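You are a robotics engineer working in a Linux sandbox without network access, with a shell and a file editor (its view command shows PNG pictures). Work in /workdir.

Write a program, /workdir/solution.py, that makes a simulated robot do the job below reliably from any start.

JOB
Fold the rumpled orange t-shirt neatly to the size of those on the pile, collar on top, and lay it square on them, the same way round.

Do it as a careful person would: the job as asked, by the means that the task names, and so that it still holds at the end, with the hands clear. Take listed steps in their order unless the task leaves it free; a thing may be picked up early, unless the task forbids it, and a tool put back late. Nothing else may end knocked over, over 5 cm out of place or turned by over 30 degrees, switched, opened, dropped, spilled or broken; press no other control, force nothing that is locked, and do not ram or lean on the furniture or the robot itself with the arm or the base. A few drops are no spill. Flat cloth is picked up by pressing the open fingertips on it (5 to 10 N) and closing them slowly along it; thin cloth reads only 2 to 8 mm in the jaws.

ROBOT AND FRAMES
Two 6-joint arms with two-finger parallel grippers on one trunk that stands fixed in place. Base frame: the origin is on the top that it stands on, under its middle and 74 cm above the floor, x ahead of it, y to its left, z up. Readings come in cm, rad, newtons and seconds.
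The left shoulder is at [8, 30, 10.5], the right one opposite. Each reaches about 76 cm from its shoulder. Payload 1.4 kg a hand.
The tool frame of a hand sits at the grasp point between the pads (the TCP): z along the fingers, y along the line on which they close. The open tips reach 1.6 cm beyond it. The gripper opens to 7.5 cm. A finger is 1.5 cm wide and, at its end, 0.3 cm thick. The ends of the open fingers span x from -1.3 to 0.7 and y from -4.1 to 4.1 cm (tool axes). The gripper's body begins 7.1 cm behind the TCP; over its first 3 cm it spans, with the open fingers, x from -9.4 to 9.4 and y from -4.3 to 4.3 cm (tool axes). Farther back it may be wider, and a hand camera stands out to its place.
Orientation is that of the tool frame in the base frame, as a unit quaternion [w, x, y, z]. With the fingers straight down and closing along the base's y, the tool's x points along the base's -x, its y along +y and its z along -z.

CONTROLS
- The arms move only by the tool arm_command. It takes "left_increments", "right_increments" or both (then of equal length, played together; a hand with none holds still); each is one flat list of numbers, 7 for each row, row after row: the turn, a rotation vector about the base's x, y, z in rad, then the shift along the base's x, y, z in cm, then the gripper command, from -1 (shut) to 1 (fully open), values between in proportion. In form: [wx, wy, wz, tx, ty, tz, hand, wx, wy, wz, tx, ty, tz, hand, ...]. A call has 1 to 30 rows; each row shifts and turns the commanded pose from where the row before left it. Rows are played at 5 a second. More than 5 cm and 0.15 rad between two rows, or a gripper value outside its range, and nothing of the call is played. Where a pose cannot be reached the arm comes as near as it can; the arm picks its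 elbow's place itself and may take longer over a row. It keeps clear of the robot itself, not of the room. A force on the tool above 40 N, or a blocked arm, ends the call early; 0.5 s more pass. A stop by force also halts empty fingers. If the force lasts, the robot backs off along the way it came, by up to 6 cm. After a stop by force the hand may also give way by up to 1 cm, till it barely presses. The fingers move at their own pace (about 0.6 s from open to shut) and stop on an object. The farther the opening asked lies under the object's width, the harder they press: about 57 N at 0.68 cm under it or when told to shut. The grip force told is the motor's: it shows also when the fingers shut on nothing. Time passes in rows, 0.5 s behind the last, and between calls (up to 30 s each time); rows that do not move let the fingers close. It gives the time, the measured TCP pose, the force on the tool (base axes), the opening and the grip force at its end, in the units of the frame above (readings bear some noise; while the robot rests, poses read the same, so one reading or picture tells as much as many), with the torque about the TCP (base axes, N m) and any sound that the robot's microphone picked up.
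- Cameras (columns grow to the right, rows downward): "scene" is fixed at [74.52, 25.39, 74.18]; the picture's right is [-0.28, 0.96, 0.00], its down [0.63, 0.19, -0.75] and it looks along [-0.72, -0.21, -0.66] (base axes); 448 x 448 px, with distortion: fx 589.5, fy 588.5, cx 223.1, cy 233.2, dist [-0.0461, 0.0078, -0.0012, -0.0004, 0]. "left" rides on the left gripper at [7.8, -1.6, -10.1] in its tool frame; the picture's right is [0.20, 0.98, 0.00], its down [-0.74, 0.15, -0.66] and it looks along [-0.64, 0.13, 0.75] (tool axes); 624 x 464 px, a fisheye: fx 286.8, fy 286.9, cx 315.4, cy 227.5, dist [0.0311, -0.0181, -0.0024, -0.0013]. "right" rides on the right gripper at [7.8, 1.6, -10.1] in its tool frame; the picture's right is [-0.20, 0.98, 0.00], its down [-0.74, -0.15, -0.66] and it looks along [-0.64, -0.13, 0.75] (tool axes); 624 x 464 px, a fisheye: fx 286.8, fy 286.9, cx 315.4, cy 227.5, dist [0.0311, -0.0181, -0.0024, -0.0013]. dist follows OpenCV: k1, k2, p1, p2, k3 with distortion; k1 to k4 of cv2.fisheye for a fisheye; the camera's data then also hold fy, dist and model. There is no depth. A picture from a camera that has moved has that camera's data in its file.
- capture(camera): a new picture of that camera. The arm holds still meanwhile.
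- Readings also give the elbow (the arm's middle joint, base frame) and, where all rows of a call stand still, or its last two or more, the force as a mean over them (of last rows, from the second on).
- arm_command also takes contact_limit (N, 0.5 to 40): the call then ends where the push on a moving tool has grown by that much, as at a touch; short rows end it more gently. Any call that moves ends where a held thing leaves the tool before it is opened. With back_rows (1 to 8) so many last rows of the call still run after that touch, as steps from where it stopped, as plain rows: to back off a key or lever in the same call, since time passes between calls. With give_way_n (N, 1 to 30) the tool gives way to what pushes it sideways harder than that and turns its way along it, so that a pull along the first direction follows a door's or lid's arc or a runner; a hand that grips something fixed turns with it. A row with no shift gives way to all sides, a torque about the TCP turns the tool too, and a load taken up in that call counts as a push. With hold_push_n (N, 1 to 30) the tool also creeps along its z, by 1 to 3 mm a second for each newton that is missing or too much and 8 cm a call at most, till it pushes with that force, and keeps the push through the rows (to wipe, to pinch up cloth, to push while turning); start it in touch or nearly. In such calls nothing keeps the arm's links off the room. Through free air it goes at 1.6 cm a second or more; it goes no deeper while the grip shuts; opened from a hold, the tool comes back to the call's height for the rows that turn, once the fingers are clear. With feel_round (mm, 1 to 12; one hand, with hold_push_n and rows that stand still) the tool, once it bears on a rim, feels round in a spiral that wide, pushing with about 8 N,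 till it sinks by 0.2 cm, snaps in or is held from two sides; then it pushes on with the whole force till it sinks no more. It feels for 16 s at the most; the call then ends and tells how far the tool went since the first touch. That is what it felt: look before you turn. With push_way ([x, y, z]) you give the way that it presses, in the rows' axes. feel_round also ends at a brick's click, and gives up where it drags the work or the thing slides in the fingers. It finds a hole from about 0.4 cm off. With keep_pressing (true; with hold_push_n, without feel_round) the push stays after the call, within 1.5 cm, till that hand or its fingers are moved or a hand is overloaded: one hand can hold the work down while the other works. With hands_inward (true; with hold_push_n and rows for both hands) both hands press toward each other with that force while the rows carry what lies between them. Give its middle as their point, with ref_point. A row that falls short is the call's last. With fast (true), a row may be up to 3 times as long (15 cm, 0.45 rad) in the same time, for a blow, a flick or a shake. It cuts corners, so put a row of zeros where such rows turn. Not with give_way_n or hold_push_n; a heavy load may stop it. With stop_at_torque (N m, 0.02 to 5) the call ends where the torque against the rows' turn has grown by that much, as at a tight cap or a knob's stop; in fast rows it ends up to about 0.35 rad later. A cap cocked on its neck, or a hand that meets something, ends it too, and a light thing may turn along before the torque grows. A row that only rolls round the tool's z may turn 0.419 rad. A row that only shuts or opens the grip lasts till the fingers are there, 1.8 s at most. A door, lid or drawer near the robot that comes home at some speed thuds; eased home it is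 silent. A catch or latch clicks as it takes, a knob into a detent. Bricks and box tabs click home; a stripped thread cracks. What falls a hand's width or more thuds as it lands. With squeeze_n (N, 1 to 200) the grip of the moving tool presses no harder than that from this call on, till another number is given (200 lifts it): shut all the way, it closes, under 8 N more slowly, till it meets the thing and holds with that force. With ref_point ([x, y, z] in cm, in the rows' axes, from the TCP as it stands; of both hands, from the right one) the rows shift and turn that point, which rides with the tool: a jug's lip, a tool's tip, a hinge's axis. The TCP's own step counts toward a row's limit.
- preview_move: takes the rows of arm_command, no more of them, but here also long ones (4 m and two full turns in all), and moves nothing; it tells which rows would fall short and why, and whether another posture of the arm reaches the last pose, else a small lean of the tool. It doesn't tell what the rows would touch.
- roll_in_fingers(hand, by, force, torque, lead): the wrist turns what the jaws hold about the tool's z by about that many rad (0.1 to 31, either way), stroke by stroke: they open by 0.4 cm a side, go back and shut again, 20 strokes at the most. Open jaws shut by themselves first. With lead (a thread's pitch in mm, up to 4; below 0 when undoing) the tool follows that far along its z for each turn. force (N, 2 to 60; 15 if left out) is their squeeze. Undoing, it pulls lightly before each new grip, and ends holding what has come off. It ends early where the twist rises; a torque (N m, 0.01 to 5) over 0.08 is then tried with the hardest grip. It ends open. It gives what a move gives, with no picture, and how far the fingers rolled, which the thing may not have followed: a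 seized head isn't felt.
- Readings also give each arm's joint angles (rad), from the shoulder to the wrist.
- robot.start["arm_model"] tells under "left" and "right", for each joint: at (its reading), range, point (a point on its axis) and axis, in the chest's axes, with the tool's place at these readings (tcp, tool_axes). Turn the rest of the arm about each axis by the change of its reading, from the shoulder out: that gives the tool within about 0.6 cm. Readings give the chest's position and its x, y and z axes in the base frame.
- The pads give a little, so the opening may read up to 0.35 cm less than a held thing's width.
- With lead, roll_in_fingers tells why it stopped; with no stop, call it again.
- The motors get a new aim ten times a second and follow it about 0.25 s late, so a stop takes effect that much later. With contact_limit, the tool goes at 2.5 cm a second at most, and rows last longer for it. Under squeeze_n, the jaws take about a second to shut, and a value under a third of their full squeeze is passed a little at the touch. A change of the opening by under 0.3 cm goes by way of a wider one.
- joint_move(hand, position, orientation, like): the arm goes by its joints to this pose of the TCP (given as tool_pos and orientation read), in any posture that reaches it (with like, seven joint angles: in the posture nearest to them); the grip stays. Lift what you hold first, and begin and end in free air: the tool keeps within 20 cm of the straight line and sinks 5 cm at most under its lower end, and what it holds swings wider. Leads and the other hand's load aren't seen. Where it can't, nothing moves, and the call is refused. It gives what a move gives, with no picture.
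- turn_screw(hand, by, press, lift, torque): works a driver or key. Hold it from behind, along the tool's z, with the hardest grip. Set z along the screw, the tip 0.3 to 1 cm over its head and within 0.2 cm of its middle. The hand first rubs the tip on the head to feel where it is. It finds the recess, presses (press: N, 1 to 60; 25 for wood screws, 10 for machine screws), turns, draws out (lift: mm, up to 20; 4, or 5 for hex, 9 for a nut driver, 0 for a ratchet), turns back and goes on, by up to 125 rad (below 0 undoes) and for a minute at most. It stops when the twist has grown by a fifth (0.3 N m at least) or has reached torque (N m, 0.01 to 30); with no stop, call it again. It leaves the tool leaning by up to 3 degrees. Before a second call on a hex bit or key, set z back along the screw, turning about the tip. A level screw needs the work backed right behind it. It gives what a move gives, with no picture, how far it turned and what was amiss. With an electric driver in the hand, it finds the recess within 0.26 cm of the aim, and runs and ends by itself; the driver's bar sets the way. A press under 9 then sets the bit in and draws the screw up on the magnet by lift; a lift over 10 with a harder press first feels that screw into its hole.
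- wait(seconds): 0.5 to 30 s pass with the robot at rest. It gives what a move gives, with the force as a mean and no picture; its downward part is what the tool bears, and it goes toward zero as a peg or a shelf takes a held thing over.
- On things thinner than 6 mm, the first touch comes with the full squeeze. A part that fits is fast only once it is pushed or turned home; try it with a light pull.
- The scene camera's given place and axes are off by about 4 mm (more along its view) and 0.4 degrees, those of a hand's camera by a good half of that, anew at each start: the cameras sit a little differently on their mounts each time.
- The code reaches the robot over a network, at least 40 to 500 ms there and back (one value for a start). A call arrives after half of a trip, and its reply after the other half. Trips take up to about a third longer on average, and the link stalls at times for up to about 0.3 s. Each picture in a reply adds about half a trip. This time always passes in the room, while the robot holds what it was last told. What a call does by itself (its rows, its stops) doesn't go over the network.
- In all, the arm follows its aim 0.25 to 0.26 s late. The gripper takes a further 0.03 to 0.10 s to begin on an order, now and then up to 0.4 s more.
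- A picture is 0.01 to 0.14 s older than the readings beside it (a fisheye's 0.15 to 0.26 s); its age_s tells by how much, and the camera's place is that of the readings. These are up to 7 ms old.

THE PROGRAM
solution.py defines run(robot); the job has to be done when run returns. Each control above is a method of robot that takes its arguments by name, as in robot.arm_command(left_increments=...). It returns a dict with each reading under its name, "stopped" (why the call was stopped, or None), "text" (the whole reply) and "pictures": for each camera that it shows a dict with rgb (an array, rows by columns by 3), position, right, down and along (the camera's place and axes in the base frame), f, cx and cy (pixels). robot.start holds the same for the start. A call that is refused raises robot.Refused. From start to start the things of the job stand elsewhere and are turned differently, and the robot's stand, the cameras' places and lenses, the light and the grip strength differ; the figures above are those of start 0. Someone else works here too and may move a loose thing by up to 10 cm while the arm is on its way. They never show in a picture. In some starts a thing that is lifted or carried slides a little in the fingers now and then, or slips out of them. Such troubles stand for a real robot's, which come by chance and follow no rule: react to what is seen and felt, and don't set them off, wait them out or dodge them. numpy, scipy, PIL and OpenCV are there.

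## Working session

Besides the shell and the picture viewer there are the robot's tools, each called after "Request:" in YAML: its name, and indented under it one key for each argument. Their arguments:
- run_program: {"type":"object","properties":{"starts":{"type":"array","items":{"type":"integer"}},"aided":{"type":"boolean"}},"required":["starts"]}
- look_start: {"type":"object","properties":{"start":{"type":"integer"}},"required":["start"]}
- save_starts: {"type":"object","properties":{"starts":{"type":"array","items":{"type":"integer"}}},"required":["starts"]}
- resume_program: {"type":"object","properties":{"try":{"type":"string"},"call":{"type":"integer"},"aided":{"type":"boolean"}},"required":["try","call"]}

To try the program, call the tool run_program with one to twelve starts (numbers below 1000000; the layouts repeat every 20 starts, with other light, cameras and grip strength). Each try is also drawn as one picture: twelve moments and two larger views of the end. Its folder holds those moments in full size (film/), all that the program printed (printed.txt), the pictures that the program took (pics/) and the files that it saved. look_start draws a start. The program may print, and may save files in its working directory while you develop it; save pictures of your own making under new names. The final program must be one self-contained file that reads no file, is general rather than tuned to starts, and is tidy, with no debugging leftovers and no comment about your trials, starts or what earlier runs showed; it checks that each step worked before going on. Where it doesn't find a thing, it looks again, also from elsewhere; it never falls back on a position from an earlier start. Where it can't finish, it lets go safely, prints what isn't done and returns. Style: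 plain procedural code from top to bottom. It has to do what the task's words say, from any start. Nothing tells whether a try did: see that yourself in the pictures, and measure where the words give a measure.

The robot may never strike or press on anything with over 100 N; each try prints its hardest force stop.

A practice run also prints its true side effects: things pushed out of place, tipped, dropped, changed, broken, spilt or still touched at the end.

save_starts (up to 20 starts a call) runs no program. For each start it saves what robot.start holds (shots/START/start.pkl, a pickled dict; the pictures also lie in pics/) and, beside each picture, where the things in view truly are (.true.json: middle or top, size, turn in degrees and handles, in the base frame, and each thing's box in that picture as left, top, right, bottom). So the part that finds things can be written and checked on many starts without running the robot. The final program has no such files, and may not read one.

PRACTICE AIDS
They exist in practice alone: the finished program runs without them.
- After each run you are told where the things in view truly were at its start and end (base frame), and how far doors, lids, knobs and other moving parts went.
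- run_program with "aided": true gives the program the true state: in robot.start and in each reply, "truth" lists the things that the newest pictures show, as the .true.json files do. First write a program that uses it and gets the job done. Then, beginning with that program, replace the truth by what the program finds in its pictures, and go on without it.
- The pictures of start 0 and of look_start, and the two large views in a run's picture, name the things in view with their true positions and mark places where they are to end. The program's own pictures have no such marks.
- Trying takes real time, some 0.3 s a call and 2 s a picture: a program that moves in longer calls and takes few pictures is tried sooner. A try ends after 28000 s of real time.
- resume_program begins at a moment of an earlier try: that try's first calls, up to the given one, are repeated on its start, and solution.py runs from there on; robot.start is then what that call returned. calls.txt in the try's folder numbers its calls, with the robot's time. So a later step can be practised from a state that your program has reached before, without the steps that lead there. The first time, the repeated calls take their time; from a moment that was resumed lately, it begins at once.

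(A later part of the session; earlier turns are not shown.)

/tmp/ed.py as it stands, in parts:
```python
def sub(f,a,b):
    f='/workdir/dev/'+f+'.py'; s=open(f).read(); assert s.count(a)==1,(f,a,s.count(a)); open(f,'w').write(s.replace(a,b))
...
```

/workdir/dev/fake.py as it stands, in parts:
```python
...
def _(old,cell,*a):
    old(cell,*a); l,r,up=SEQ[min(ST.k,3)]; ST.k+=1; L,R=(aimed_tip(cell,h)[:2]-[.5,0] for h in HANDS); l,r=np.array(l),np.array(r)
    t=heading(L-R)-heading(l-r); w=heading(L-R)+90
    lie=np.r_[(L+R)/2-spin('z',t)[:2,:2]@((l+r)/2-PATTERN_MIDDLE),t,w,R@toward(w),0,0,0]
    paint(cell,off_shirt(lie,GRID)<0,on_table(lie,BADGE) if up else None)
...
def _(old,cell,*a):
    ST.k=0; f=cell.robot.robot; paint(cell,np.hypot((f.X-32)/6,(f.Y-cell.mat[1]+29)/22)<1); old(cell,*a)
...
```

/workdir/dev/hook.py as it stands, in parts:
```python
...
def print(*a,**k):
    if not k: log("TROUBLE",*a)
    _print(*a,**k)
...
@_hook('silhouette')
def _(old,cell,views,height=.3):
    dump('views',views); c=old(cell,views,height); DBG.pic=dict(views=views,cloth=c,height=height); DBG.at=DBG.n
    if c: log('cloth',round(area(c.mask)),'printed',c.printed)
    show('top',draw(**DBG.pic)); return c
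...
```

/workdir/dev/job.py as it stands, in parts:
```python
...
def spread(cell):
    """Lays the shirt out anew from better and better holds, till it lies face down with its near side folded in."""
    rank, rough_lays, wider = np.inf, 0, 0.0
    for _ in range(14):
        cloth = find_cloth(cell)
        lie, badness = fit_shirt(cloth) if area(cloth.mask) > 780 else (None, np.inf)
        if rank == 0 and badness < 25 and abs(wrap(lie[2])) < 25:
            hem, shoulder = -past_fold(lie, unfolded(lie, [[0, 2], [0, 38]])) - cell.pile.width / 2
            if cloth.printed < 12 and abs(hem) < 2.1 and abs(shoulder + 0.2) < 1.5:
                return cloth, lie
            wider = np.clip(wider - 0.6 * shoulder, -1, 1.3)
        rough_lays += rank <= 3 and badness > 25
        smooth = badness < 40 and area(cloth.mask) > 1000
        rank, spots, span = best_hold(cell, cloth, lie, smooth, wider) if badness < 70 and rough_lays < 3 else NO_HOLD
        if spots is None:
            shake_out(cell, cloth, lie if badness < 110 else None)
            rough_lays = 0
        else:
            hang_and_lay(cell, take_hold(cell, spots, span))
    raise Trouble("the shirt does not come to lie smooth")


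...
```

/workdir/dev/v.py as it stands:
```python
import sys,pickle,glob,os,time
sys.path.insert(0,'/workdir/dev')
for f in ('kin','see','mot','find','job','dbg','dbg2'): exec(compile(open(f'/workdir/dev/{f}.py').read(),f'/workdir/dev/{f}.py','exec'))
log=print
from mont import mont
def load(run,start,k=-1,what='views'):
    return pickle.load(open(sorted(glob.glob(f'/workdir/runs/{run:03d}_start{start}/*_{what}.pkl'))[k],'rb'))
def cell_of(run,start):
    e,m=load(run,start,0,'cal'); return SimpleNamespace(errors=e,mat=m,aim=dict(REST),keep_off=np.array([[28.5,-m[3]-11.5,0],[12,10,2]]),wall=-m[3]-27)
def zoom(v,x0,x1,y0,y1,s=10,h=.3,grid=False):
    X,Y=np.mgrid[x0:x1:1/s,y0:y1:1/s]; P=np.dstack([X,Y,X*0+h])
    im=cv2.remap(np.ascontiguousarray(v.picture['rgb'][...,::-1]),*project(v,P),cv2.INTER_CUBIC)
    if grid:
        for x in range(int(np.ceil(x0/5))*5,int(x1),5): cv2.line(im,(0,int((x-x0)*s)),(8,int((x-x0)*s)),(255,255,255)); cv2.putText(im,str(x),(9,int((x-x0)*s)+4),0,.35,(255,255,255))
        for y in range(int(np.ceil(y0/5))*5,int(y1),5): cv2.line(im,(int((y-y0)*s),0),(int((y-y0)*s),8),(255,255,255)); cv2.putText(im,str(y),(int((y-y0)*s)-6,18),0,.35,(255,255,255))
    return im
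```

View /workdir/pics/t.png

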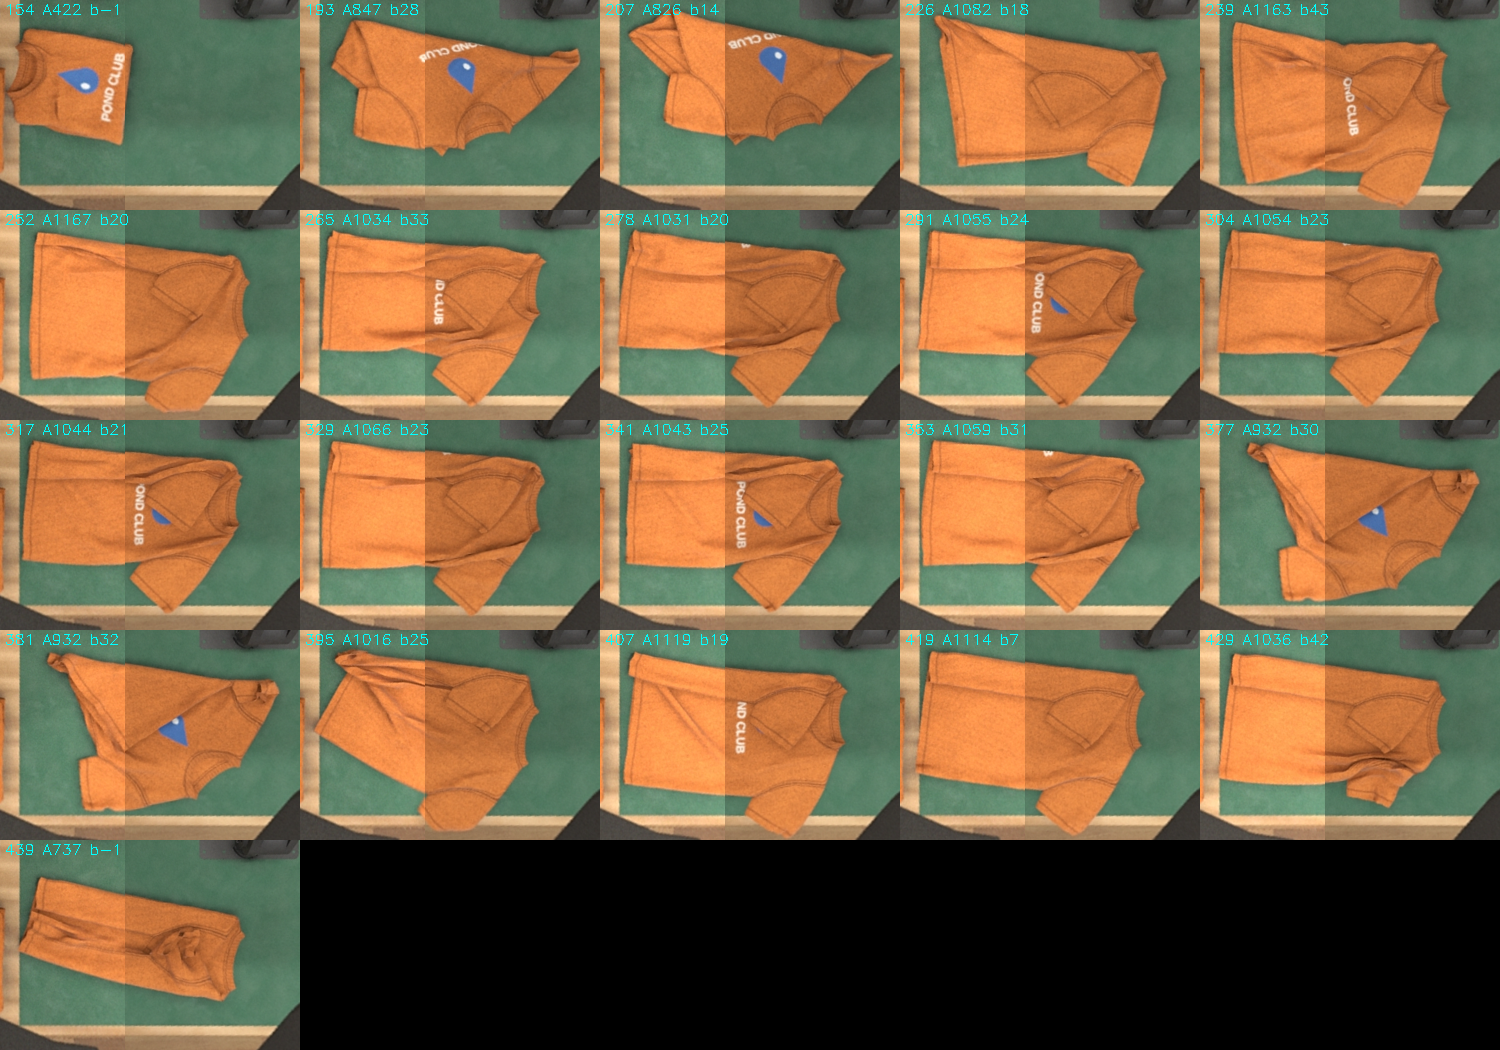

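```bash
cd /workdir; cat > /tmp/e44.py <<'E'
exec(open('/tmp/ed.py').read())
sub('job','rank, rough_lays, wider = np.inf, 0, 0.0','rank, stalled, wider = np.inf, 0.0, 0.0')
sub('job','if rank == 0 and badness < 25 and','if rank == 0 and badness < 20 and')
sub('job','''        rough_lays += rank <= 3 and badness > 25
''','''        # A pleat that outlasts several lays from good holds only comes out by shaking.
        stalled += badness if rank <= 3 and badness > 15 else 0
''')
sub('job','rough_lays < 3','stalled < 100')
sub('job','rough_lays = 0','stalled = 0.0')
sub('hook','def _(old,cell,views,height=.3):','def _(old,cell,views,height=.3,overhang=0):')
sub('hook','c=old(cell,views,height);','c=old(cell,views,height,overhang);')
E
python3 /tmp/e44.py; dev/mk.sh >/dev/null; timeout 500 python3 dev/fake.py 5 2>&1 | cut -c1-200 | head -8; cat dev/kin.py dev/see.py dev/find.py dev/mot.py dev/job.py > solution.py; awk 'length>120{print FILENAME": "FNR}' solution.py; python3 -c "import solution"; cp solution.py dev/clean41.py; diff dev/clean40.py solution.py | grep '^>' | cut -c1-130; python3 - <<'E'
import ast,re
s=open('/workdir/solution.py').read(); t=ast.parse(s)
names=[n.name for n in t.body if isinstance(n,(ast.FunctionDef,ast.ClassDef))]+[x.id for n in t.body if isinstance(n,ast.Assign) for x in ast.walk(n.targets[0]) if isinstance(x,ast.Name)]
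print('unused',[n for n in names if len(re.findall(r'\b'+n+r'\b',s))<2])
E
```

```text
Setback: the collar does not show in the middle on top
Setback: the collar does not show in the middle on top
Setback: the collar does not show in the middle on top
Setback: the collar does not show in the middle on top
FAILED
5 ok 1154 s 512 calls
> def largest(mask, within=True):
>     """The connected part of a mask that has the most area within a region."""
>     return labels == 1 + np.argmax(np.bincount(labels[mask & within], minlength=2)[1:])
> def silhouette(cell, views, height=0.3, overhang=0):
>     near = on_mat(cell, GRID, 0.6 - overhang) & (abs(GRID - cell.keep_off[0, :2]) > cell.keep_off[1, :2] + 0.7).any(2)
>     vote = np.where(on_mat(cell, GRID, 0.6), vote, near & np.any([top.orange for top in tops], axis=0))
>     """The top of the pile, without a shirt that touches it from the mat, or None where the view does not show it."""
>     top, beside = from_above(view, height - 0.5), ~on_mat(cell, GRID, 0)
>     cloth = morph(top.orange, cv2.MORPH_OPEN, 0.4)
>     bodies = morph(ndi.binary_fill_holes(largest(cloth, beside)), cv2.MORPH_OPEN, 3)
>     own = largest(bodies, beside)
>     if area(bodies & ~own) > 100:
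>         cloth &= own | ~morph(bodies & ~own, cv2.MORPH_DILATE, 3)
>     mask = hull(largest(cloth, beside))
> def find_cloth(cell, hands=HANDS, height=0.3, overhang=0):
>         cloth = silhouette(cell, [register(cell, look(cell, name)) for name in hands + ("scene",)], height, overhang)
>     tried = sum(np.linalg.norm(place - other) < 1.5 for place, _ in spots.values() for other in cell.missed)
>     return angles, cost + tried
>     descents = {hand: [tip + 2 * UP, tip] for hand, tip in zip(places, above)}
>     lead = plan(cell, descents, 2.5, dict(zip(places, wishes)), LOOSE)
>     rank, stalled, wider = np.inf, 0.0, 0.0
>         if rank == 0 and badness < 20 and abs(wrap(lie[2])) < 25:
>         # A pleat that outlasts several lays from good holds only comes out by shaking.
>         stalled += badness if rank <= 3 and badness > 15 else 0
>         rank, spots, span = best_hold(cell, cloth, lie, smooth, wider) if badness < 70 and stalled < 100 else NO_HOLD
>             stalled = 0.0
>         cloth = find_cloth(cell, height=1.5, overhang=3)
unused []
```

Request:
run_program:
  starts: [72,73,74,75,76,77,78,79,80,83,85,89]
  aided: false

```text
start 72: the program ran to its end; ended at 1879 s after 704 calls; force stops 0; side effects: none; picture: runs/041_start72/film.png
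truly, at the start (base frame, cm): orange t-shirt middle [23.7, 10.6, 2.4], its own corners (two of the hem, then the upper outer ends) [[22.0, 13.1, 0.1], [21.7, 10.6, 0.1], [27.7, 6.9, 0.1], [15.6, 9.1, 0.7]], the middle of its top edge [29.4, 12.9, 1.0], 24% lying open; folded orange t-shirt middle [28.5, -27.5, 3.1], turned 91.0 degrees; folded orange t-shirt middle [27.5, -27.9, 1.0], turned 89.0 degrees; cool pack middle [36.2, 50.5, 0.8], turned -179.0 degrees; test strip box middle [24.2, 50.7, 0.9], turned 178.0 degrees; blue mailer left inner wall middle [27.6, 61.5, 0.2], turned to 0.0 degrees (shut 90.0, open 0.0); blue mailer left wall top middle [27.6, 65.1, 0.2], turned to 0.0 degrees (shut 90.0, open 0.0); blue mailer left front ear middle [37.0, 69.8, 0.2], turned to -0.0 degrees (shut 90.0, open 0.0); blue mailer left outer wall middle [27.6, 68.8, 0.2], turned to 0.0 degrees (shut 90.0, open 0.0)
truly, at the end (base frame, cm): orange t-shirt middle [30.2, -28.1, 5.5], its own corners (two of the hem, then the upper outer ends) [[21.9, -32.5, 5.2], [22.7, -22.7, 4.6], [26.7, -32.9, 5.6], [31.2, -24.6, 4.7]], the middle of its top edge [18.5, -28.7, 4.3], 28% lying open; folded orange t-shirt middle [28.5, -27.5, 3.1], turned 91.0 degrees; folded orange t-shirt middle [27.5, -27.9, 1.0], turned 89.0 degrees
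truly, parts that move: blue mailer left inner wall turns from 90 (shut) to 0 (open) degrees: 0 at the start, 0 to 0 on the way, 0 at the end; blue mailer left wall top turns from 90 (shut) to 0 (open) degrees: 0 at the start, 0 to 0 on the way, 0 at the end; blue mailer left front ear turns from 90 (shut) to 0 (open) degrees: -0 at the start, -0 to -0 on the way, -0 at the end; blue mailer left outer wall turns from 90 (shut) to 0 (open) degrees: 0 at the start, 0 to 0 on the way, 0 at the end; blue mailer left back ear turns from 90 (shut) to 0 (open) degrees: 0 at the start, 0 to 0 on the way, 0 at the end; blue mailer left lid wing turns from 90 (shut) to 0 (open) degrees: 0 at the start, 0 to 0 on the way, 0 at the end; blue mailer back wall turns from 90 (shut) to 0 (open) degrees: -0 at the start, -0 to -0 on the way, -0 at the end
Setback: the collar does not show in the middle on top
Setback: the collar does not show in the middle on top
Setback: the shirt does not lie square on the pile
Done: the shirt lies folded on the pile.

start 73: the program ran to its end; ended at 2120 s after 813 calls; force stops 0; side effects: none; picture: runs/041_start73/film.png
truly, at the start (base frame, cm): orange t-shirt middle [15.3, 7.5, 2.4], its own corners (two of the hem, then the upper outer ends) [[14.1, 10.4, 0.1], [13.2, 8.0, 0.1], [18.2, 3.0, 0.1], [7.0, 8.0, 0.7]], the middle of its top edge [21.3, 8.3, 1.0], 23% lying open; folded orange t-shirt middle [28.5, -27.5, 3.1], turned 91.0 degrees; folded orange t-shirt middle [27.5, -27.9, 1.0], turned 89.0 degrees; cool pack middle [36.2, 50.5, 0.8], turned -179.0 degrees; test strip box middle [24.2, 50.7, 0.9], turned 178.0 degrees; blue mailer left inner wall middle [27.6, 61.5, 0.2], turned to 0.0 degrees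 (shut 90.0, open 0.0); blue mailer left wall top middle [27.6, 65.1, 0.2], turned to 0.0 degrees (shut 90.0, open 0.0); blue mailer left front ear middle [37.0, 69.8, 0.2], turned to -0.0 degrees (shut 90.0, open 0.0); blue mailer left outer wall middle [27.6, 68.8, 0.2], turned to 0.0 degrees (shut 90.0, open 0.0)
truly, at the end (base frame, cm): orange t-shirt middle [29.2, -28.0, 5.6], its own corners (two of the hem, then the upper outer ends) [[20.3, -31.4, 4.9], [20.5, -24.2, 5.3], [27.0, -34.0, 7.0], [29.3, -25.2, 4.6]], the middle of its top edge [18.0, -28.4, 4.3], 26% lying open; folded orange t-shirt middle [28.3, -27.4, 3.1], turned 91.0 degrees; folded orange t-shirt middle [27.3, -27.7, 1.0], turned 88.0 degrees
truly, parts that move: blue mailer left inner wall turns from 90 (shut) to 0 (open) degrees: 0 at the start, 0 to 0 on the way, 0 at the end; blue mailer left wall top turns from 90 (shut) to 0 (open) degrees: 0 at the start, 0 to 0 on the way, 0 at the end; blue mailer left front ear turns from 90 (shut) to 0 (open) degrees: -0 at the start, -0 to -0 on the way, -0 at the end; blue mailer left outer wall turns from 90 (shut) to 0 (open) degrees: 0 at the start, 0 to 0 on the way, 0 at the end; blue mailer left back ear turns from 90 (shut) to 0 (open) degrees: 0 at the start, 0 to 0 on the way, 0 at the end; blue mailer left lid wing turns from 90 (shut) to 0 (open) degrees: 0 at the start, 0 to 0 on the way, 0 at the end; blue mailer back wall turns from 90 (shut) to 0 (open) degrees: -0 at the start, -0 to -0 on the way, -0 at the end
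Setback: the shirt lies creased on the pile
Setback: the shirt lies creased on the pile
Setback: the collar does not show in the middle on top
Done: the shirt lies folded on the pile.

start 74: the program ran to its end; ended at 352 s after 131 calls; force stops 0; side effects: none; picture: runs/041_start74/film.png
truly, at the start (base frame, cm): orange t-shirt middle [24.0, 6.7, 2.4], its own corners (two of the hem, then the upper outer ends) [[24.0, 9.8, 0.1], [22.3, 8.0, 0.1], [24.9, 1.3, 0.1], [16.6, 10.4, 0.7]], the middle of its top edge [29.8, 5.1, 1.0], 23% lying open; folded orange t-shirt middle [28.5, -32.5, 3.1], turned 91.0 degrees; folded orange t-shirt middle [27.5, -32.9, 1.0], turned 89.0 degrees; cool pack middle [36.2, 45.5, 0.8], turned -179.0 degrees; test strip box middle [24.2, 45.7, 0.9], turned 178.0 degrees; blue mailer left inner wall middle [27.6, 56.5, 0.2], turned to 0.0 degrees (shut 90.0, open 0.0); blue mailer left wall top middle [27.6, 60.1, 0.2], turned to 0.0 degrees (shut 90.0, open 0.0); blue mailer left front ear middle [37.0, 64.8, 0.2], turned to -0.0 degrees (shut 90.0, open 0.0); blue mailer left outer wall middle [27.6, 63.8, 0.2], turned to 0.0 degrees (shut 90.0, open 0.0)
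truly, at the end (base frame, cm): orange t-shirt middle [29.2, -32.7, 5.4], its own corners (two of the hem, then the upper outer ends) [[19.6, -37.0, 5.1], [21.1, -29.2, 5.1], [26.1, -38.7, 6.0], [27.9, -27.1, 5.5]], the middle of its top edge [17.9, -33.5, 4.4], 26% lying open; folded orange t-shirt middle [28.5, -32.5, 3.1], turned 91.0 degrees; folded orange t-shirt middle [27.5, -32.9, 1.0], turned 89.0 degrees
truly, parts that move: blue mailer left inner wall turns from 90 (shut) to 0 (open) degrees: 0 at the start, 0 to 0 on the way, 0 at the end; blue mailer left wall top turns from 90 (shut) to 0 (open) degrees: 0 at the start, 0 to 0 on the way, 0 at the end; blue mailer left front ear turns from 90 (shut) to 0 (open) degrees: -0 at the start, -0 to -0 on the way, -0 at the end; blue mailer left outer wall turns from 90 (shut) to 0 (open) degrees: 0 at the start, 0 to 0 on the way, 0 at the end; blue mailer left back ear turns from 90 (shut) to 0 (open) degrees: 0 at the start, 0 to 0 on the way, 0 at the end; blue mailer left lid wing turns from 90 (shut) to 0 (open) degrees: 0 at the start, 0 to 0 on the way, 0 at the end; blue mailer back wall turns from 90 (shut) to 0 (open) degrees: -0 at the start, -0 to -0 on the way, -0 at the end; blue mailer lid turns from 90 (shut) to 0 (open) degrees: -0 at the start, -0 to -0 on the way, -0 at the end
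Done: the shirt lies folded on the pile.

start 75: the program ran to its end; ended at 571 s after 217 calls; force stops 0; side effects: none; picture: runs/041_start75/film.png
truly, at the start (base frame, cm): orange t-shirt middle [21.3, 11.5, 2.4], its own corners (two of the hem, then the upper outer ends) [[20.3, 14.4, 0.1], [19.3, 12.0, 0.1], [24.2, 6.9, 0.1], [13.1, 12.1, 0.7]], the middle of its top edge [27.4, 12.2, 1.0], 23% lying open; folded orange t-shirt middle [28.5, -32.5, 3.1], turned 91.0 degrees; folded orange t-shirt middle [27.5, -32.9, 1.0], turned 89.0 degrees; cool pack middle [36.2, 45.5, 0.8], turned -179.0 degrees; test strip box middle [24.2, 45.7, 0.9], turned 178.0 degrees; blue mailer left inner wall middle [27.6, 56.5, 0.2], turned to 0.0 degrees (shut 90.0, open 0.0); blue mailer left wall top middle [27.6, 60.1, 0.2], turned to 0.0 degrees (shut 90.0, open 0.0); blue mailer left front ear middle [37.0, 64.8, 0.2], turned to -0.0 degrees (shut 90.0, open 0.0); blue mailer left outer wall middle [27.6, 63.8, 0.2], turned to 0.0 degrees (shut 90.0, open 0.0)
truly, at the end (base frame, cm): orange t-shirt middle [29.2, -32.6, 5.6], its own corners (two of the hem, then the upper outer ends) [[19.9, -37.9, 5.3], [21.4, -28.9, 4.8], [25.8, -37.9, 6.1], [28.3, -28.6, 5.1]], the middle of its top edge [18.9, -32.8, 4.4], 25% lying open; folded orange t-shirt middle [28.5, -32.5, 3.1], turned 91.0 degrees; folded orange t-shirt middle [27.5, -32.9, 1.0], turned 89.0 degrees
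truly, parts that move: blue mailer left inner wall turns from 90 (shut) to 0 (open) degrees: 0 at the start, 0 to 0 on the way, 0 at the end; blue mailer left wall top turns from 90 (shut) to 0 (open) degrees: 0 at the start, 0 to 0 on the way, 0 at the end; blue mailer left front ear turns from 90 (shut) to 0 (open) degrees: -0 at the start, -0 to -0 on the way, -0 at the end; blue mailer left outer wall turns from 90 (shut) to 0 (open) degrees: 0 at the start, 0 to 0 on the way, 0 at the end; blue mailer left back ear turns from 90 (shut) to 0 (open) degrees: 0 at the start, 0 to 0 on the way, 0 at the end; blue mailer left lid wing turns from 90 (shut) to 0 (open) degrees: 0 at the start, 0 to 0 on the way, 0 at the end; blue mailer back wall turns from 90 (shut) to 0 (open) degrees: -0 at the start, -0 to -0 on the way, -0 at the end
Setback: the cloth slipped from the fingers
Done: the shirt lies folded on the pile.

start 76: the program ran to its end; ended at 2266 s after 782 calls; force stops 0; side effects: none; picture: runs/041_start76/film.png
truly, at the start (base frame, cm): orange t-shirt middle [19.7, 10.6, 2.4], its own corners (two of the hem, then the upper outer ends) [[20.0, 13.6, 0.1], [18.1, 12.0, 0.1], [20.2, 5.2, 0.1], [12.6, 14.8, 0.7]], the middle of its top edge [25.4, 8.5, 1.0], 23% lying open; folded orange t-shirt middle [28.5, -27.5, 3.1], turned 91.0 degrees; folded orange t-shirt middle [27.5, -27.9, 1.0], turned 89.0 degrees; cool pack middle [36.2, 50.5, 0.8], turned -179.0 degrees; test strip box middle [24.2, 50.7, 0.9], turned 178.0 degrees; blue mailer left inner wall middle [27.6, 61.5, 0.2], turned to 0.0 degrees (shut 90.0, open 0.0); blue mailer left wall top middle [27.6, 65.1, 0.2], turned to 0.0 degrees (shut 90.0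, open 0.0); blue mailer left front ear middle [37.0, 69.8, 0.2], turned to -0.0 degrees (shut 90.0, open 0.0); blue mailer left outer wall middle [27.6, 68.8, 0.2], turned to 0.0 degrees (shut 90.0, open 0.0)
truly, at the end (base frame, cm): orange t-shirt middle [29.3, -27.3, 5.7], its own corners (two of the hem, then the upper outer ends) [[20.0, -32.8, 4.9], [23.8, -24.4, 5.1], [26.6, -31.8, 6.7], [31.1, -25.9, 4.9]], the middle of its top edge [17.9, -28.3, 4.3], 26% lying open; folded orange t-shirt middle [28.4, -27.5, 3.1], turned 91.0 degrees; folded orange t-shirt middle [27.5, -27.9, 1.0], turned 88.0 degrees
truly, parts that move: blue mailer left inner wall turns from 90 (shut) to 0 (open) degrees: 0 at the start, 0 to 0 on the way, 0 at the end; blue mailer left wall top turns from 90 (shut) to 0 (open) degrees: 0 at the start, 0 to 0 on the way, 0 at the end; blue mailer left front ear turns from 90 (shut) to 0 (open) degrees: -0 at the start, -0 to -0 on the way, -0 at the end; blue mailer left outer wall turns from 90 (shut) to 0 (open) degrees: 0 at the start, 0 to 0 on the way, 0 at the end; blue mailer left back ear turns from 90 (shut) to 0 (open) degrees: 0 at the start, 0 to 0 on the way, 0 at the end; blue mailer left lid wing turns from 90 (shut) to 0 (open) degrees: 0 at the start, 0 to 0 on the way, 0 at the end; blue mailer back wall turns from 90 (shut) to 0 (open) degrees: -0 at the start, -0 to -0 on the way, -0 at the end
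Setback: the lower plies slipped from the fingers
Setback: the shirt lies creased on the pile
Setback: the folded shirt is not like those on the pile
Setback: the folded shirt is not smooth
Done: the shirt lies folded on the pile.

start 77: the program ran to its end; ended at 691 s after 275 calls; force stops 0; side effects: none; picture: runs/041_start77/film.png
truly, at the start (base frame, cm): orange t-shirt middle [18.0, 8.5, 2.4], its own corners (two of the hem, then the upper outer ends) [[16.7, 11.2, 0.1], [16.0, 8.8, 0.1], [21.3, 4.2, 0.1], [9.8, 8.4, 0.7]], the middle of its top edge [24.0, 9.7, 1.0], 23% lying open; folded orange t-shirt middle [28.5, -27.5, 3.1], turned 91.0 degrees; cool pack middle [36.2, 50.5, 0.8], turned -179.0 degrees; test strip box middle [24.2, 50.7, 0.9], turned 178.0 degrees; pond sample flask middle [12.5, 50.5, 1.0], turned -178.0 degrees; blue mailer left inner wall middle [27.6, 61.5, 0.2], turned to 0.0 degrees (shut 90.0, open 0.0); blue mailer left wall top middle [27.6, 65.1, 0.2], turned to 0.0 degrees (shut 90.0, open 0.0); blue mailer left front ear middle [37.0, 69.8, 0.2], turned to -0.0 degrees (shut 90.0, open 0.0); blue mailer left outer wall middle [27.6, 68.8, 0.2], turned to 0.0 degrees (shut 90.0, open 0.0)
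truly, at the end (base frame, cm): orange t-shirt middle [29.8, -28.0, 5.4], its own corners (two of the hem, then the upper outer ends) [[21.0, -31.0, 4.3], [21.7, -22.3, 5.0], [26.6, -32.8, 6.0], [29.2, -25.4, 4.7]], the middle of its top edge [18.0, -28.9, 4.4], 29% lying open; folded orange t-shirt middle [28.5, -27.5, 3.1], turned 91.0 degrees; folded orange t-shirt middle [27.5, -27.9, 1.0], turned 89.0 degrees
truly, parts that move: blue mailer left inner wall turns from 90 (shut) to 0 (open) degrees: 0 at the start, 0 to 0 on the way, 0 at the end; blue mailer left wall top turns from 90 (shut) to 0 (open) degrees: 0 at the start, 0 to 0 on the way, 0 at the end; blue mailer left front ear turns from 90 (shut) to 0 (open) degrees: -0 at the start, -0 to -0 on the way, -0 at the end; blue mailer left outer wall turns from 90 (shut) to 0 (open) degrees: 0 at the start, 0 to 0 on the way, 0 at the end; blue mailer left back ear turns from 90 (shut) to 0 (open) degrees: 0 at the start, 0 to 0 on the way, 0 at the end; blue mailer left lid wing turns from 90 (shut) to 0 (open) degrees: 0 at the start, 0 to 0 on the way, 0 at the end; blue mailer back wall turns from 90 (shut) to 0 (open) degrees: -0 at the start, -0 to -0 on the way, -0 at the end
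Setback: the sides of the shirt are not folded in straight
Done: the shirt lies folded on the pile.

start 78: the program ran to its end; ended at 310 s after 130 calls; force stops 0; side effects: none; picture: runs/041_start78/film.png
truly, at the start (base frame, cm): orange t-shirt middle [20.9, 11.1, 2.4], its own corners (two of the hem, then the upper outer ends) [[20.8, 14.2, 0.1], [19.2, 12.3, 0.1], [22.1, 5.8, 0.1], [13.3, 14.4, 0.7]], the middle of its top edge [26.8, 9.8, 1.0], 23% lying open; folded orange t-shirt middle [28.5, -32.5, 3.1], turned 91.0 degrees; folded orange t-shirt middle [27.5, -32.9, 1.0], turned 89.0 degrees; cool pack middle [36.2, 45.5, 0.8], turned -179.0 degrees; test strip box middle [24.2, 45.7, 0.9], turned 178.0 degrees; blue mailer left inner wall middle [27.6, 56.5, 0.2], turned to 0.0 degrees (shut 90.0, open 0.0); pond sample flask middle [12.5, 45.5, 1.0], turned -178.0 degrees; blue mailer left wall top middle [27.6, 60.1, 0.2], turned to 0.0 degrees (shut 90.0, open 0.0); blue mailer left front ear middle [37.0, 64.8, 0.2], turned to -0.0 degrees (shut 90.0, open 0.0); blue mailer left outer wall middle [27.6, 63.8, 0.2], turned to 0.0 degrees (shut 90.0, open 0.0)
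truly, at the end (base frame, cm): orange t-shirt middle [29.6, -32.5, 5.4], its own corners (two of the hem, then the upper outer ends) [[19.1, -37.6, 4.6], [21.9, -26.4, 4.8], [25.9, -36.2, 5.8], [31.1, -29.4, 5.5]], the middle of its top edge [18.4, -33.9, 4.3], 28% lying open; folded orange t-shirt middle [28.4, -32.5, 3.1], turned 91.0 degrees; folded orange t-shirt middle [27.4, -32.8, 1.0], turned 88.0 degrees
truly, parts that move: blue mailer left inner wall turns from 90 (shut) to 0 (open) degrees: 0 at the start, 0 to 0 on the way, 0 at the end; blue mailer left wall top turns from 90 (shut) to 0 (open) degrees: 0 at the start, 0 to 0 on the way, 0 at the end; blue mailer left front ear turns from 90 (shut) to 0 (open) degrees: -0 at the start, -0 to -0 on the way, -0 at the end; blue mailer left outer wall turns from 90 (shut) to 0 (open) degrees: 0 at the start, 0 to 0 on the way, 0 at the end; blue mailer left back ear turns from 90 (shut) to 0 (open) degrees: 0 at the start, 0 to 0 on the way, 0 at the end; blue mailer left lid wing turns from 90 (shut) to 0 (open) degrees: 0 at the start, 0 to 0 on the way, 0 at the end
Done: the shirt lies folded on the pile.

start 79: the program ran to its end; ended at 3196 s after 1041 calls; force stops 0; side effects: none; picture: runs/041_start79/film.png
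truly, at the start (base frame, cm): orange t-shirt middle [20.2, 7.3, 2.4], its own corners (two of the hem, then the upper outer ends) [[20.6, 10.3, 0.1], [18.7, 8.7, 0.1], [20.6, 1.8, 0.1], [13.3, 11.7, 0.7]], the middle of its top edge [25.9, 5.0, 1.0], 24% lying open; folded orange t-shirt middle [28.5, -27.5, 3.1], turned 91.0 degrees; folded orange t-shirt middle [27.5, -27.9, 1.0], turned 89.0 degrees; cool pack middle [36.2, 50.5, 0.8], turned -179.0 degrees; test strip box middle [24.2, 50.7, 0.9], turned 178.0 degrees; blue mailer left inner wall middle [27.6, 61.5, 0.2], turned to 0.0 degrees (shut 90.0, open 0.0); blue mailer left wall top middle [27.6, 65.1, 0.2], turned to 0.0 degrees (shut 90.0, open 0.0); blue mailer left front ear middle [37.0, 69.8, 0.2], turned to -0.0 degrees (shut 90.0, open 0.0); blue mailer left outer wall middle [27.6, 68.8, 0.2], turned to 0.0 degrees (shut 90.0, open 0.0)
truly, at the end (base frame, cm): orange t-shirt middle [29.9, -27.5, 5.6], its own corners (two of the hem, then the upper outer ends) [[19.6, -30.5, 4.5], [21.5, -25.0, 4.9], [25.8, -33.4, 6.1], [32.3, -21.9, 5.0]], the middle of its top edge [18.8, -29.4, 4.3], 25% lying open; folded orange t-shirt middle [28.5, -27.5, 3.1], turned 91.0 degrees; folded orange t-shirt middle [27.5, -27.9, 1.0], turned 89.0 degrees
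truly, parts that move: blue mailer left inner wall turns from 90 (shut) to 0 (open) degrees: 0 at the start, 0 to 0 on the way, 0 at the end; blue mailer left wall top turns from 90 (shut) to 0 (open) degrees: 0 at the start, 0 to 0 on the way, 0 at the end; blue mailer left front ear turns from 90 (shut) to 0 (open) degrees: -0 at the start, -0 to -0 on the way, -0 at the end; blue mailer left outer wall turns from 90 (shut) to 0 (open) degrees: 0 at the start, 0 to 0 on the way, 0 at the end; blue mailer left back ear turns from 90 (shut) to 0 (open) degrees: 0 at the start, 0 to 0 on the way, 0 at the end; blue mailer left lid wing turns from 90 (shut) to 0 (open) degrees: 0 at the start, 0 to 0 on the way, 0 at the end; blue mailer back wall turns from 90 (shut) to 0 (open) degrees: -0 at the start, -0 to -0 on the way, -0 at the end
Setback: the collar does not show in the middle on top
Setback: the shirt lies creased on the pile
Setback: the shirt lies creased on the pile
Setback: the collar does not show in the middle on top
Done: the shirt lies folded on the pile.

start 80: the program ran to its end; ended at 806 s after 322 calls; force stops 0; side effects: none; picture: runs/041_start80/film.png
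truly, at the start (base frame, cm): orange t-shirt middle [25.4, 13.1, 2.4], its own corners (two of the hem, then the upper outer ends) [[24.1, 15.8, 0.1], [23.4, 13.4, 0.1], [28.8, 8.8, 0.1], [17.2, 12.9, 0.7]], the middle of its top edge [31.3, 14.5, 1.0], 23% lying open; folded orange t-shirt middle [28.5, -27.5, 3.1], turned 91.0 degrees; folded orange t-shirt middle [27.5, -27.9, 1.0], turned 89.0 degrees; cool pack middle [36.2, 50.5, 0.8], turned -179.0 degrees; test strip box middle [24.2, 50.7, 0.9], turned 178.0 degrees; blue mailer left inner wall middle [27.6, 61.5, 0.2], turned to 0.0 degrees (shut 90.0, open 0.0); blue mailer left wall top middle [27.6, 65.1, 0.2], turned to 0.0 degrees (shut 90.0, open 0.0); blue mailer left front ear middle [37.0, 69.8, 0.2], turned to -0.0 degrees (shut 90.0, open 0.0); blue mailer left outer wall middle [27.6, 68.8, 0.2], turned to 0.0 degrees (shut 90.0, open 0.0)
truly, at the end (base frame, cm): orange t-shirt middle [29.9, -27.9, 5.6], its own corners (two of the hem, then the upper outer ends) [[20.0, -29.1, 4.7], [23.9, -24.2, 5.1], [25.6, -33.0, 6.2], [34.1, -28.2, 4.6]], the middle of its top edge [18.4, -28.4, 4.3], 26% lying open; folded orange t-shirt middle [28.4, -27.4, 3.1], turned 91.0 degrees; folded orange t-shirt middle [27.4, -27.8, 1.0], turned 88.0 degrees
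truly, parts that move: blue mailer left inner wall turns from 90 (shut) to 0 (open) degrees: 0 at the start, 0 to 0 on the way, 0 at the end; blue mailer left wall top turns from 90 (shut) to 0 (open) degrees: 0 at the start, 0 to 0 on the way, 0 at the end; blue mailer left front ear turns from 90 (shut) to 0 (open) degrees: -0 at the start, -0 to -0 on the way, -0 at the end; blue mailer left outer wall turns from 90 (shut) to 0 (open) degrees: 0 at the start, 0 to 0 on the way, 0 at the end; blue mailer left back ear turns from 90 (shut) to 0 (open) degrees: 0 at the start, 0 to 0 on the way, 0 at the end; blue mailer left lid wing turns from 90 (shut) to 0 (open) degrees: 0 at the start, 0 to 0 on the way, 0 at the end
Setback: the shirt does not lie square on the pile
Done: the shirt lies folded on the pile.

start 83: the program ran to its end; ended at 2121 s after 822 calls; force stops 0; side effects: none; picture: runs/041_start83/film.png
truly, at the start (base frame, cm): orange t-shirt middle [18.0, 8.2, 2.4], its own corners (two of the hem, then the upper outer ends) [[16.9, 11.1, 0.1], [16.0, 8.7, 0.1], [21.0, 3.7, 0.1], [9.8, 8.8, 0.7]], the middle of its top edge [24.1, 9.0, 1.0], 23% lying open; folded orange t-shirt middle [28.5, -27.5, 3.1], turned 91.0 degrees; folded orange t-shirt middle [27.5, -27.9, 1.0], turned 89.0 degrees; cool pack middle [36.2, 50.5, 0.8], turned -179.0 degrees; test strip box middle [24.2, 50.7, 0.9], turned 178.0 degrees; blue mailer left inner wall middle [27.6, 61.5, 0.2], turned to 0.0 degrees (shut 90.0, open 0.0); blue mailer left wall top middle [27.6, 65.1, 0.2], turned to 0.0 degrees (shut 90.0, open 0.0); blue mailer left front ear middle [37.0, 69.8, 0.2], turned to -0.0 degrees (shut 90.0, open 0.0); blue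 mailer left outer wall middle [27.6, 68.8, 0.2], turned to 0.0 degrees (shut 90.0, open 0.0)
truly, at the end (base frame, cm): orange t-shirt middle [29.7, -27.7, 5.5], its own corners (two of the hem, then the upper outer ends) [[22.0, -34.0, 5.0], [24.8, -23.7, 4.6], [26.6, -32.7, 5.9], [28.6, -24.4, 6.0]], the middle of its top edge [17.8, -28.3, 4.3], 29% lying open; folded orange t-shirt middle [28.5, -27.5, 3.1], turned 91.0 degrees; folded orange t-shirt middle [27.5, -27.9, 1.0], turned 89.0 degrees
truly, parts that move: blue mailer left inner wall turns from 90 (shut) to 0 (open) degrees: 0 at the start, 0 to 0 on the way, 0 at the end; blue mailer left wall top turns from 90 (shut) to 0 (open) degrees: 0 at the start, 0 to 0 on the way, 0 at the end; blue mailer left front ear turns from 90 (shut) to 0 (open) degrees: -0 at the start, -0 to -0 on the way, -0 at the end; blue mailer left outer wall turns from 90 (shut) to 0 (open) degrees: 0 at the start, 0 to 0 on the way, 0 at the end; blue mailer left back ear turns from 90 (shut) to 0 (open) degrees: 0 at the start, 0 to 0 on the way, 0 at the end; blue mailer left lid wing turns from 90 (shut) to 0 (open) degrees: 0 at the start, 0 to 0 on the way, 0 at the end
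Setback: the shirt does not come to lie smooth
Setback: the shirt lies creased on the pile
Setback: the folded shirt is not like those on the pile
Done: the shirt lies folded on the pile.

start 85: the program ran to its end; ended at 371 s after 129 calls; force stops 0; side effects: none; picture: runs/041_start85/film.png
truly, at the start (base frame, cm): orange t-shirt middle [22.0, -0.4, 2.4], its own corners (two of the hem, then the upper outer ends) [[22.4, 2.6, 0.1], [20.5, 1.0, 0.1], [22.4, -5.9, 0.1], [15.1, 4.0, 0.7]], the middle of its top edge [27.7, -2.7, 1.0], 23% lying open; cool pack middle [36.2, 40.5, 0.8], turned -179.0 degrees; folded orange t-shirt middle [28.5, -37.5, 3.1], turned 91.0 degrees; folded orange t-shirt middle [27.5, -37.9, 1.0], turned 89.0 degrees; test strip box middle [24.2, 40.7, 0.9], turned 178.0 degrees; blue mailer left inner wall middle [27.6, 51.5, 0.2], turned to 0.0 degrees (shut 90.0, open 0.0); blue mailer left wall top middle [27.6, 55.1, 0.2], turned to 0.0 degrees (shut 90.0, open 0.0); blue mailer left front ear middle [37.0, 59.8, 0.2], turned to -0.0 degrees (shut 90.0, open 0.0); blue mailer left outer wall middle [27.6, 58.8, 0.2], turned to 0.0 degrees (shut 90.0, open 0.0); blue mailer left back ear middle [18.3, 59.8, 0.2], turned to 0.0 degrees (shut 90.0, open 0.0); blue mailer front wall middle [37.1, 72.5, 0.2], turned to 0.0 degrees (shut 90.0, open 0.0)
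truly, at the end (base frame, cm): orange t-shirt middle [29.1, -37.5, 5.5], its own corners (two of the hem, then the upper outer ends) [[19.6, -42.8, 5.1], [20.1, -34.0, 4.4], [26.7, -42.0, 6.2], [31.5, -37.6, 4.7]], the middle of its top edge [18.3, -38.9, 4.4], 27% lying open; folded orange t-shirt middle [28.5, -37.5, 3.1], turned 91.0 degrees; folded orange t-shirt middle [27.5, -37.9, 1.0], turned 89.0 degrees; test strip box middle [24.2, 40.7, 0.9], turned 178.0 degrees; cool pack middle [36.2, 40.5, 0.8], turned -179.0 degrees
truly, parts that move: blue mailer left inner wall turns from 90 (shut) to 0 (open) degrees: 0 at the start, 0 to 0 on the way, 0 at the end; blue mailer left wall top turns from 90 (shut) to 0 (open) degrees: 0 at the start, 0 to 0 on the way, 0 at the end; blue mailer left front ear turns from 90 (shut) to 0 (open) degrees: -0 at the start, -0 to -0 on the way, -0 at the end; blue mailer left outer wall turns from 90 (shut) to 0 (open) degrees: 0 at the start, 0 to 0 on the way, 0 at the end; blue mailer left back ear turns from 90 (shut) to 0 (open) degrees: 0 at the start, 0 to 0 on the way, 0 at the end; blue mailer front wall turns from 90 (shut) to 0 (open) degrees: 0 at the start, 0 to 0 on the way, 0 at the end; blue mailer left lid wing turns from 90 (shut) to 0 (open) degrees: 0 at the start, 0 to 0 on the way, 0 at the end; blue mailer back wall turns from 90 (shut) to 0 (open) degrees: -0 at the start, -0 to -0 on the way, -0 at the end
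Done: the shirt lies folded on the pile.

start 89: the program ran to its end; ended at 2441 s after 826 calls; force stops 2, the hardest at 40 N; side effects: none; picture: runs/041_start89/film.png
truly, at the start (base frame, cm): orange t-shirt middle [19.3, 6.8, 2.4], its own corners (two of the hem, then the upper outer ends) [[19.2, 9.9, 0.1], [17.6, 7.9, 0.1], [20.7, 1.6, 0.1], [11.7, 9.9, 0.7]], the middle of its top edge [25.3, 5.7, 1.0], 24% lying open; folded orange t-shirt middle [28.5, -27.5, 3.1], turned 91.0 degrees; folded orange t-shirt middle [27.5, -27.9, 1.0], turned 89.0 degrees; cool pack middle [36.2, 50.5, 0.8], turned -179.0 degrees; test strip box middle [24.2, 50.7, 0.9], turned 178.0 degrees; blue mailer left inner wall middle [27.6, 61.5, 0.2], turned to 0.0 degrees (shut 90.0, open 0.0); blue mailer left wall top middle [27.6, 65.1, 0.2], turned to 0.0 degrees (shut 90.0, open 0.0); blue mailer left front ear middle [37.0, 69.8, 0.2], turned to -0.0 degrees (shut 90.0, open 0.0); blue mailer left outer wall middle [27.6, 68.8, 0.2], turned to 0.0 degrees (shut 90.0, open 0.0)
truly, at the end (base frame, cm): orange t-shirt middle [30.1, -27.3, 5.4], its own corners (two of the hem, then the upper outer ends) [[21.3, -31.4, 4.9], [23.5, -23.5, 4.7], [26.9, -32.9, 5.6], [30.1, -22.8, 5.1]], the middle of its top edge [18.4, -26.5, 4.3], 27% lying open; folded orange t-shirt middle [28.4, -27.5, 3.1], turned 91.0 degrees; folded orange t-shirt middle [27.5, -27.9, 1.0], turned 89.0 degrees
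truly, parts that move: blue mailer left inner wall turns from 90 (shut) to 0 (open) degrees: 0 at the start, 0 to 0 on the way, 0 at the end; blue mailer left wall top turns from 90 (shut) to 0 (open) degrees: 0 at the start, 0 to 0 on the way, 0 at the end; blue mailer left front ear turns from 90 (shut) to 0 (open) degrees: -0 at the start, -0 to -0 on the way, -0 at the end; blue mailer left outer wall turns from 90 (shut) to 0 (open) degrees: 0 at the start, 0 to 0 on the way, 0 at the end; blue mailer left back ear turns from 90 (shut) to 0 (open) degrees: 0 at the start, 0 to 0 on the way, 0 at the end; blue mailer left lid wing turns from 90 (shut) to 0 (open) degrees: 0 at the start, 0 to 0 on the way, 0 at the end; blue mailer back wall turns from 90 (shut) to 0 (open) degrees: -0 at the start, -0 to -0 on the way, -0 at the end
Setback: the folded shirt is not like those on the pile
Setback: the shirt does not come to lie smooth
Setback: stopped in row 4 (right hand): the held thing left the tool; the commanded pose is now the measured one
Setback: the fingers get no hold of the cloth
Done: the shirt lies folded on the pile.
```

```bash
cd /workdir && cmp solution.py dev/clean41.py && echo same && timeout 300 python3 dev/un.py 41; cat /tmp/m.py; ls runs | grep ^041; grep -n -i -E "force|stop" runs/041_start89/calls.txt | head -20
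```

```text
same
72 size 22.8 x 20.7 turn -1.2 edges [ 0.6  0.7 -0.6  1.2] jut 0.4 fill 0.98 crease 0.0 collar [4.92 1.46]
73 size 22.7 x 20.4 turn -0.8 edges [ 0.   1.2 -0.   0.3] jut 0.4 fill 0.99 crease 0.0 collar [4.91 0.86]
74 size 22.4 x 19.9 turn -1.2 edges [-0.2  1.  -0.  -0.1] jut 0.5 fill 0.99 crease 0.0 collar [4.76 1.19]
75 size 21.8 x 20.4 turn -1.0 edges [-1.   1.1  0.2  0.4] jut 0.4 fill 0.99 crease 0.0 collar [4.86 1.12]
76 size 21.8 x 20.1 turn -2.1 edges [-0.4  1.3 -0.3 -0.3] jut 0.3 fill 0.98 crease 0.0 collar [4.1  0.76]
77 size 22.8 x 21.4 turn -1.1 edges [ 0.6  0.7 -0.5  1.8] jut 0.4 fill 0.98 crease 0.3 collar [4.59 1.08]
78 size 22.8 x 20.8 turn -1.5 edges [ 0.4  1.2 -0.4  0.7] jut 0.4 fill 0.99 crease 0.0 collar [4.54 1.4 ]
__name__='x'
exec(open('/workdir/dev/un.py').read())
ims=[]
def size(v,h):
    top=from_above(v,h); m=ndi.binary_fill_holes(largest(morph(top.orange,cv2.MORPH_OPEN,.2))); p=block(hull(m),180); q=in_block(p,border(m)); return (q.max(0)-q.min(0)).round(1),round(p.width,1),border(m)
for s in range(60,72):
    cell,fs=opened(40,s); ov=[f for f in fs[15:] if over(f)]; vs=[register(cell,view_of(f)) for f in ov]
    a,b=size(vs[-2],3.0),size(vs[-1],5.7); y=-27.5+{2:-5,14:-5,15:-5,18:-5,5:-10,6:-10,10:-10}.get(s%20,0); o=(b[2]-[28.5,y])@spin('z',1)[:2,:2]
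    print(s,[v.file for v in vs],'pile',*a[:2],'shirt',*b[:2],'edges',(np.r_[o.max(0),-o.min(0)]-[11.45,9.45]*2).round(1))
    if s in(63,69):
        for v in vs:
            top=from_above(v,3); im=top.rgb[...,::-1].copy(); im2=im.copy(); im2[top.orange]=(0,0,255); im2[top.blue]=(255,0,0); im=np.hstack([im[60:,:260],im2[60:,:260]]); cv2.putText(im,f'{s} {v.file} {np.round(v.mat_tone,2)}',(4,14),0,.5,(255,255,0)); ims.append(im)
mont(ims,'/workdir/pics/t.png',3,520)
041_start72
041_start73
041_start74
041_start75
041_start76
041_start77
041_start78
041_start79
041_start80
041_start83
041_start85
041_start89Traceback (most recent call last):
  File "/workdir/dev/un.py", line 19, in <module>
    v=register(cell,view_of(fs[-1])); p=pile_in(cell,v,5.8); b=border(p.mask); q=in_block(p,b); ext=q.max(0)-q.min(0)
                                                                      ^^^^^^
AttributeError: 'NoneType' object has no attribute 'mask'
```

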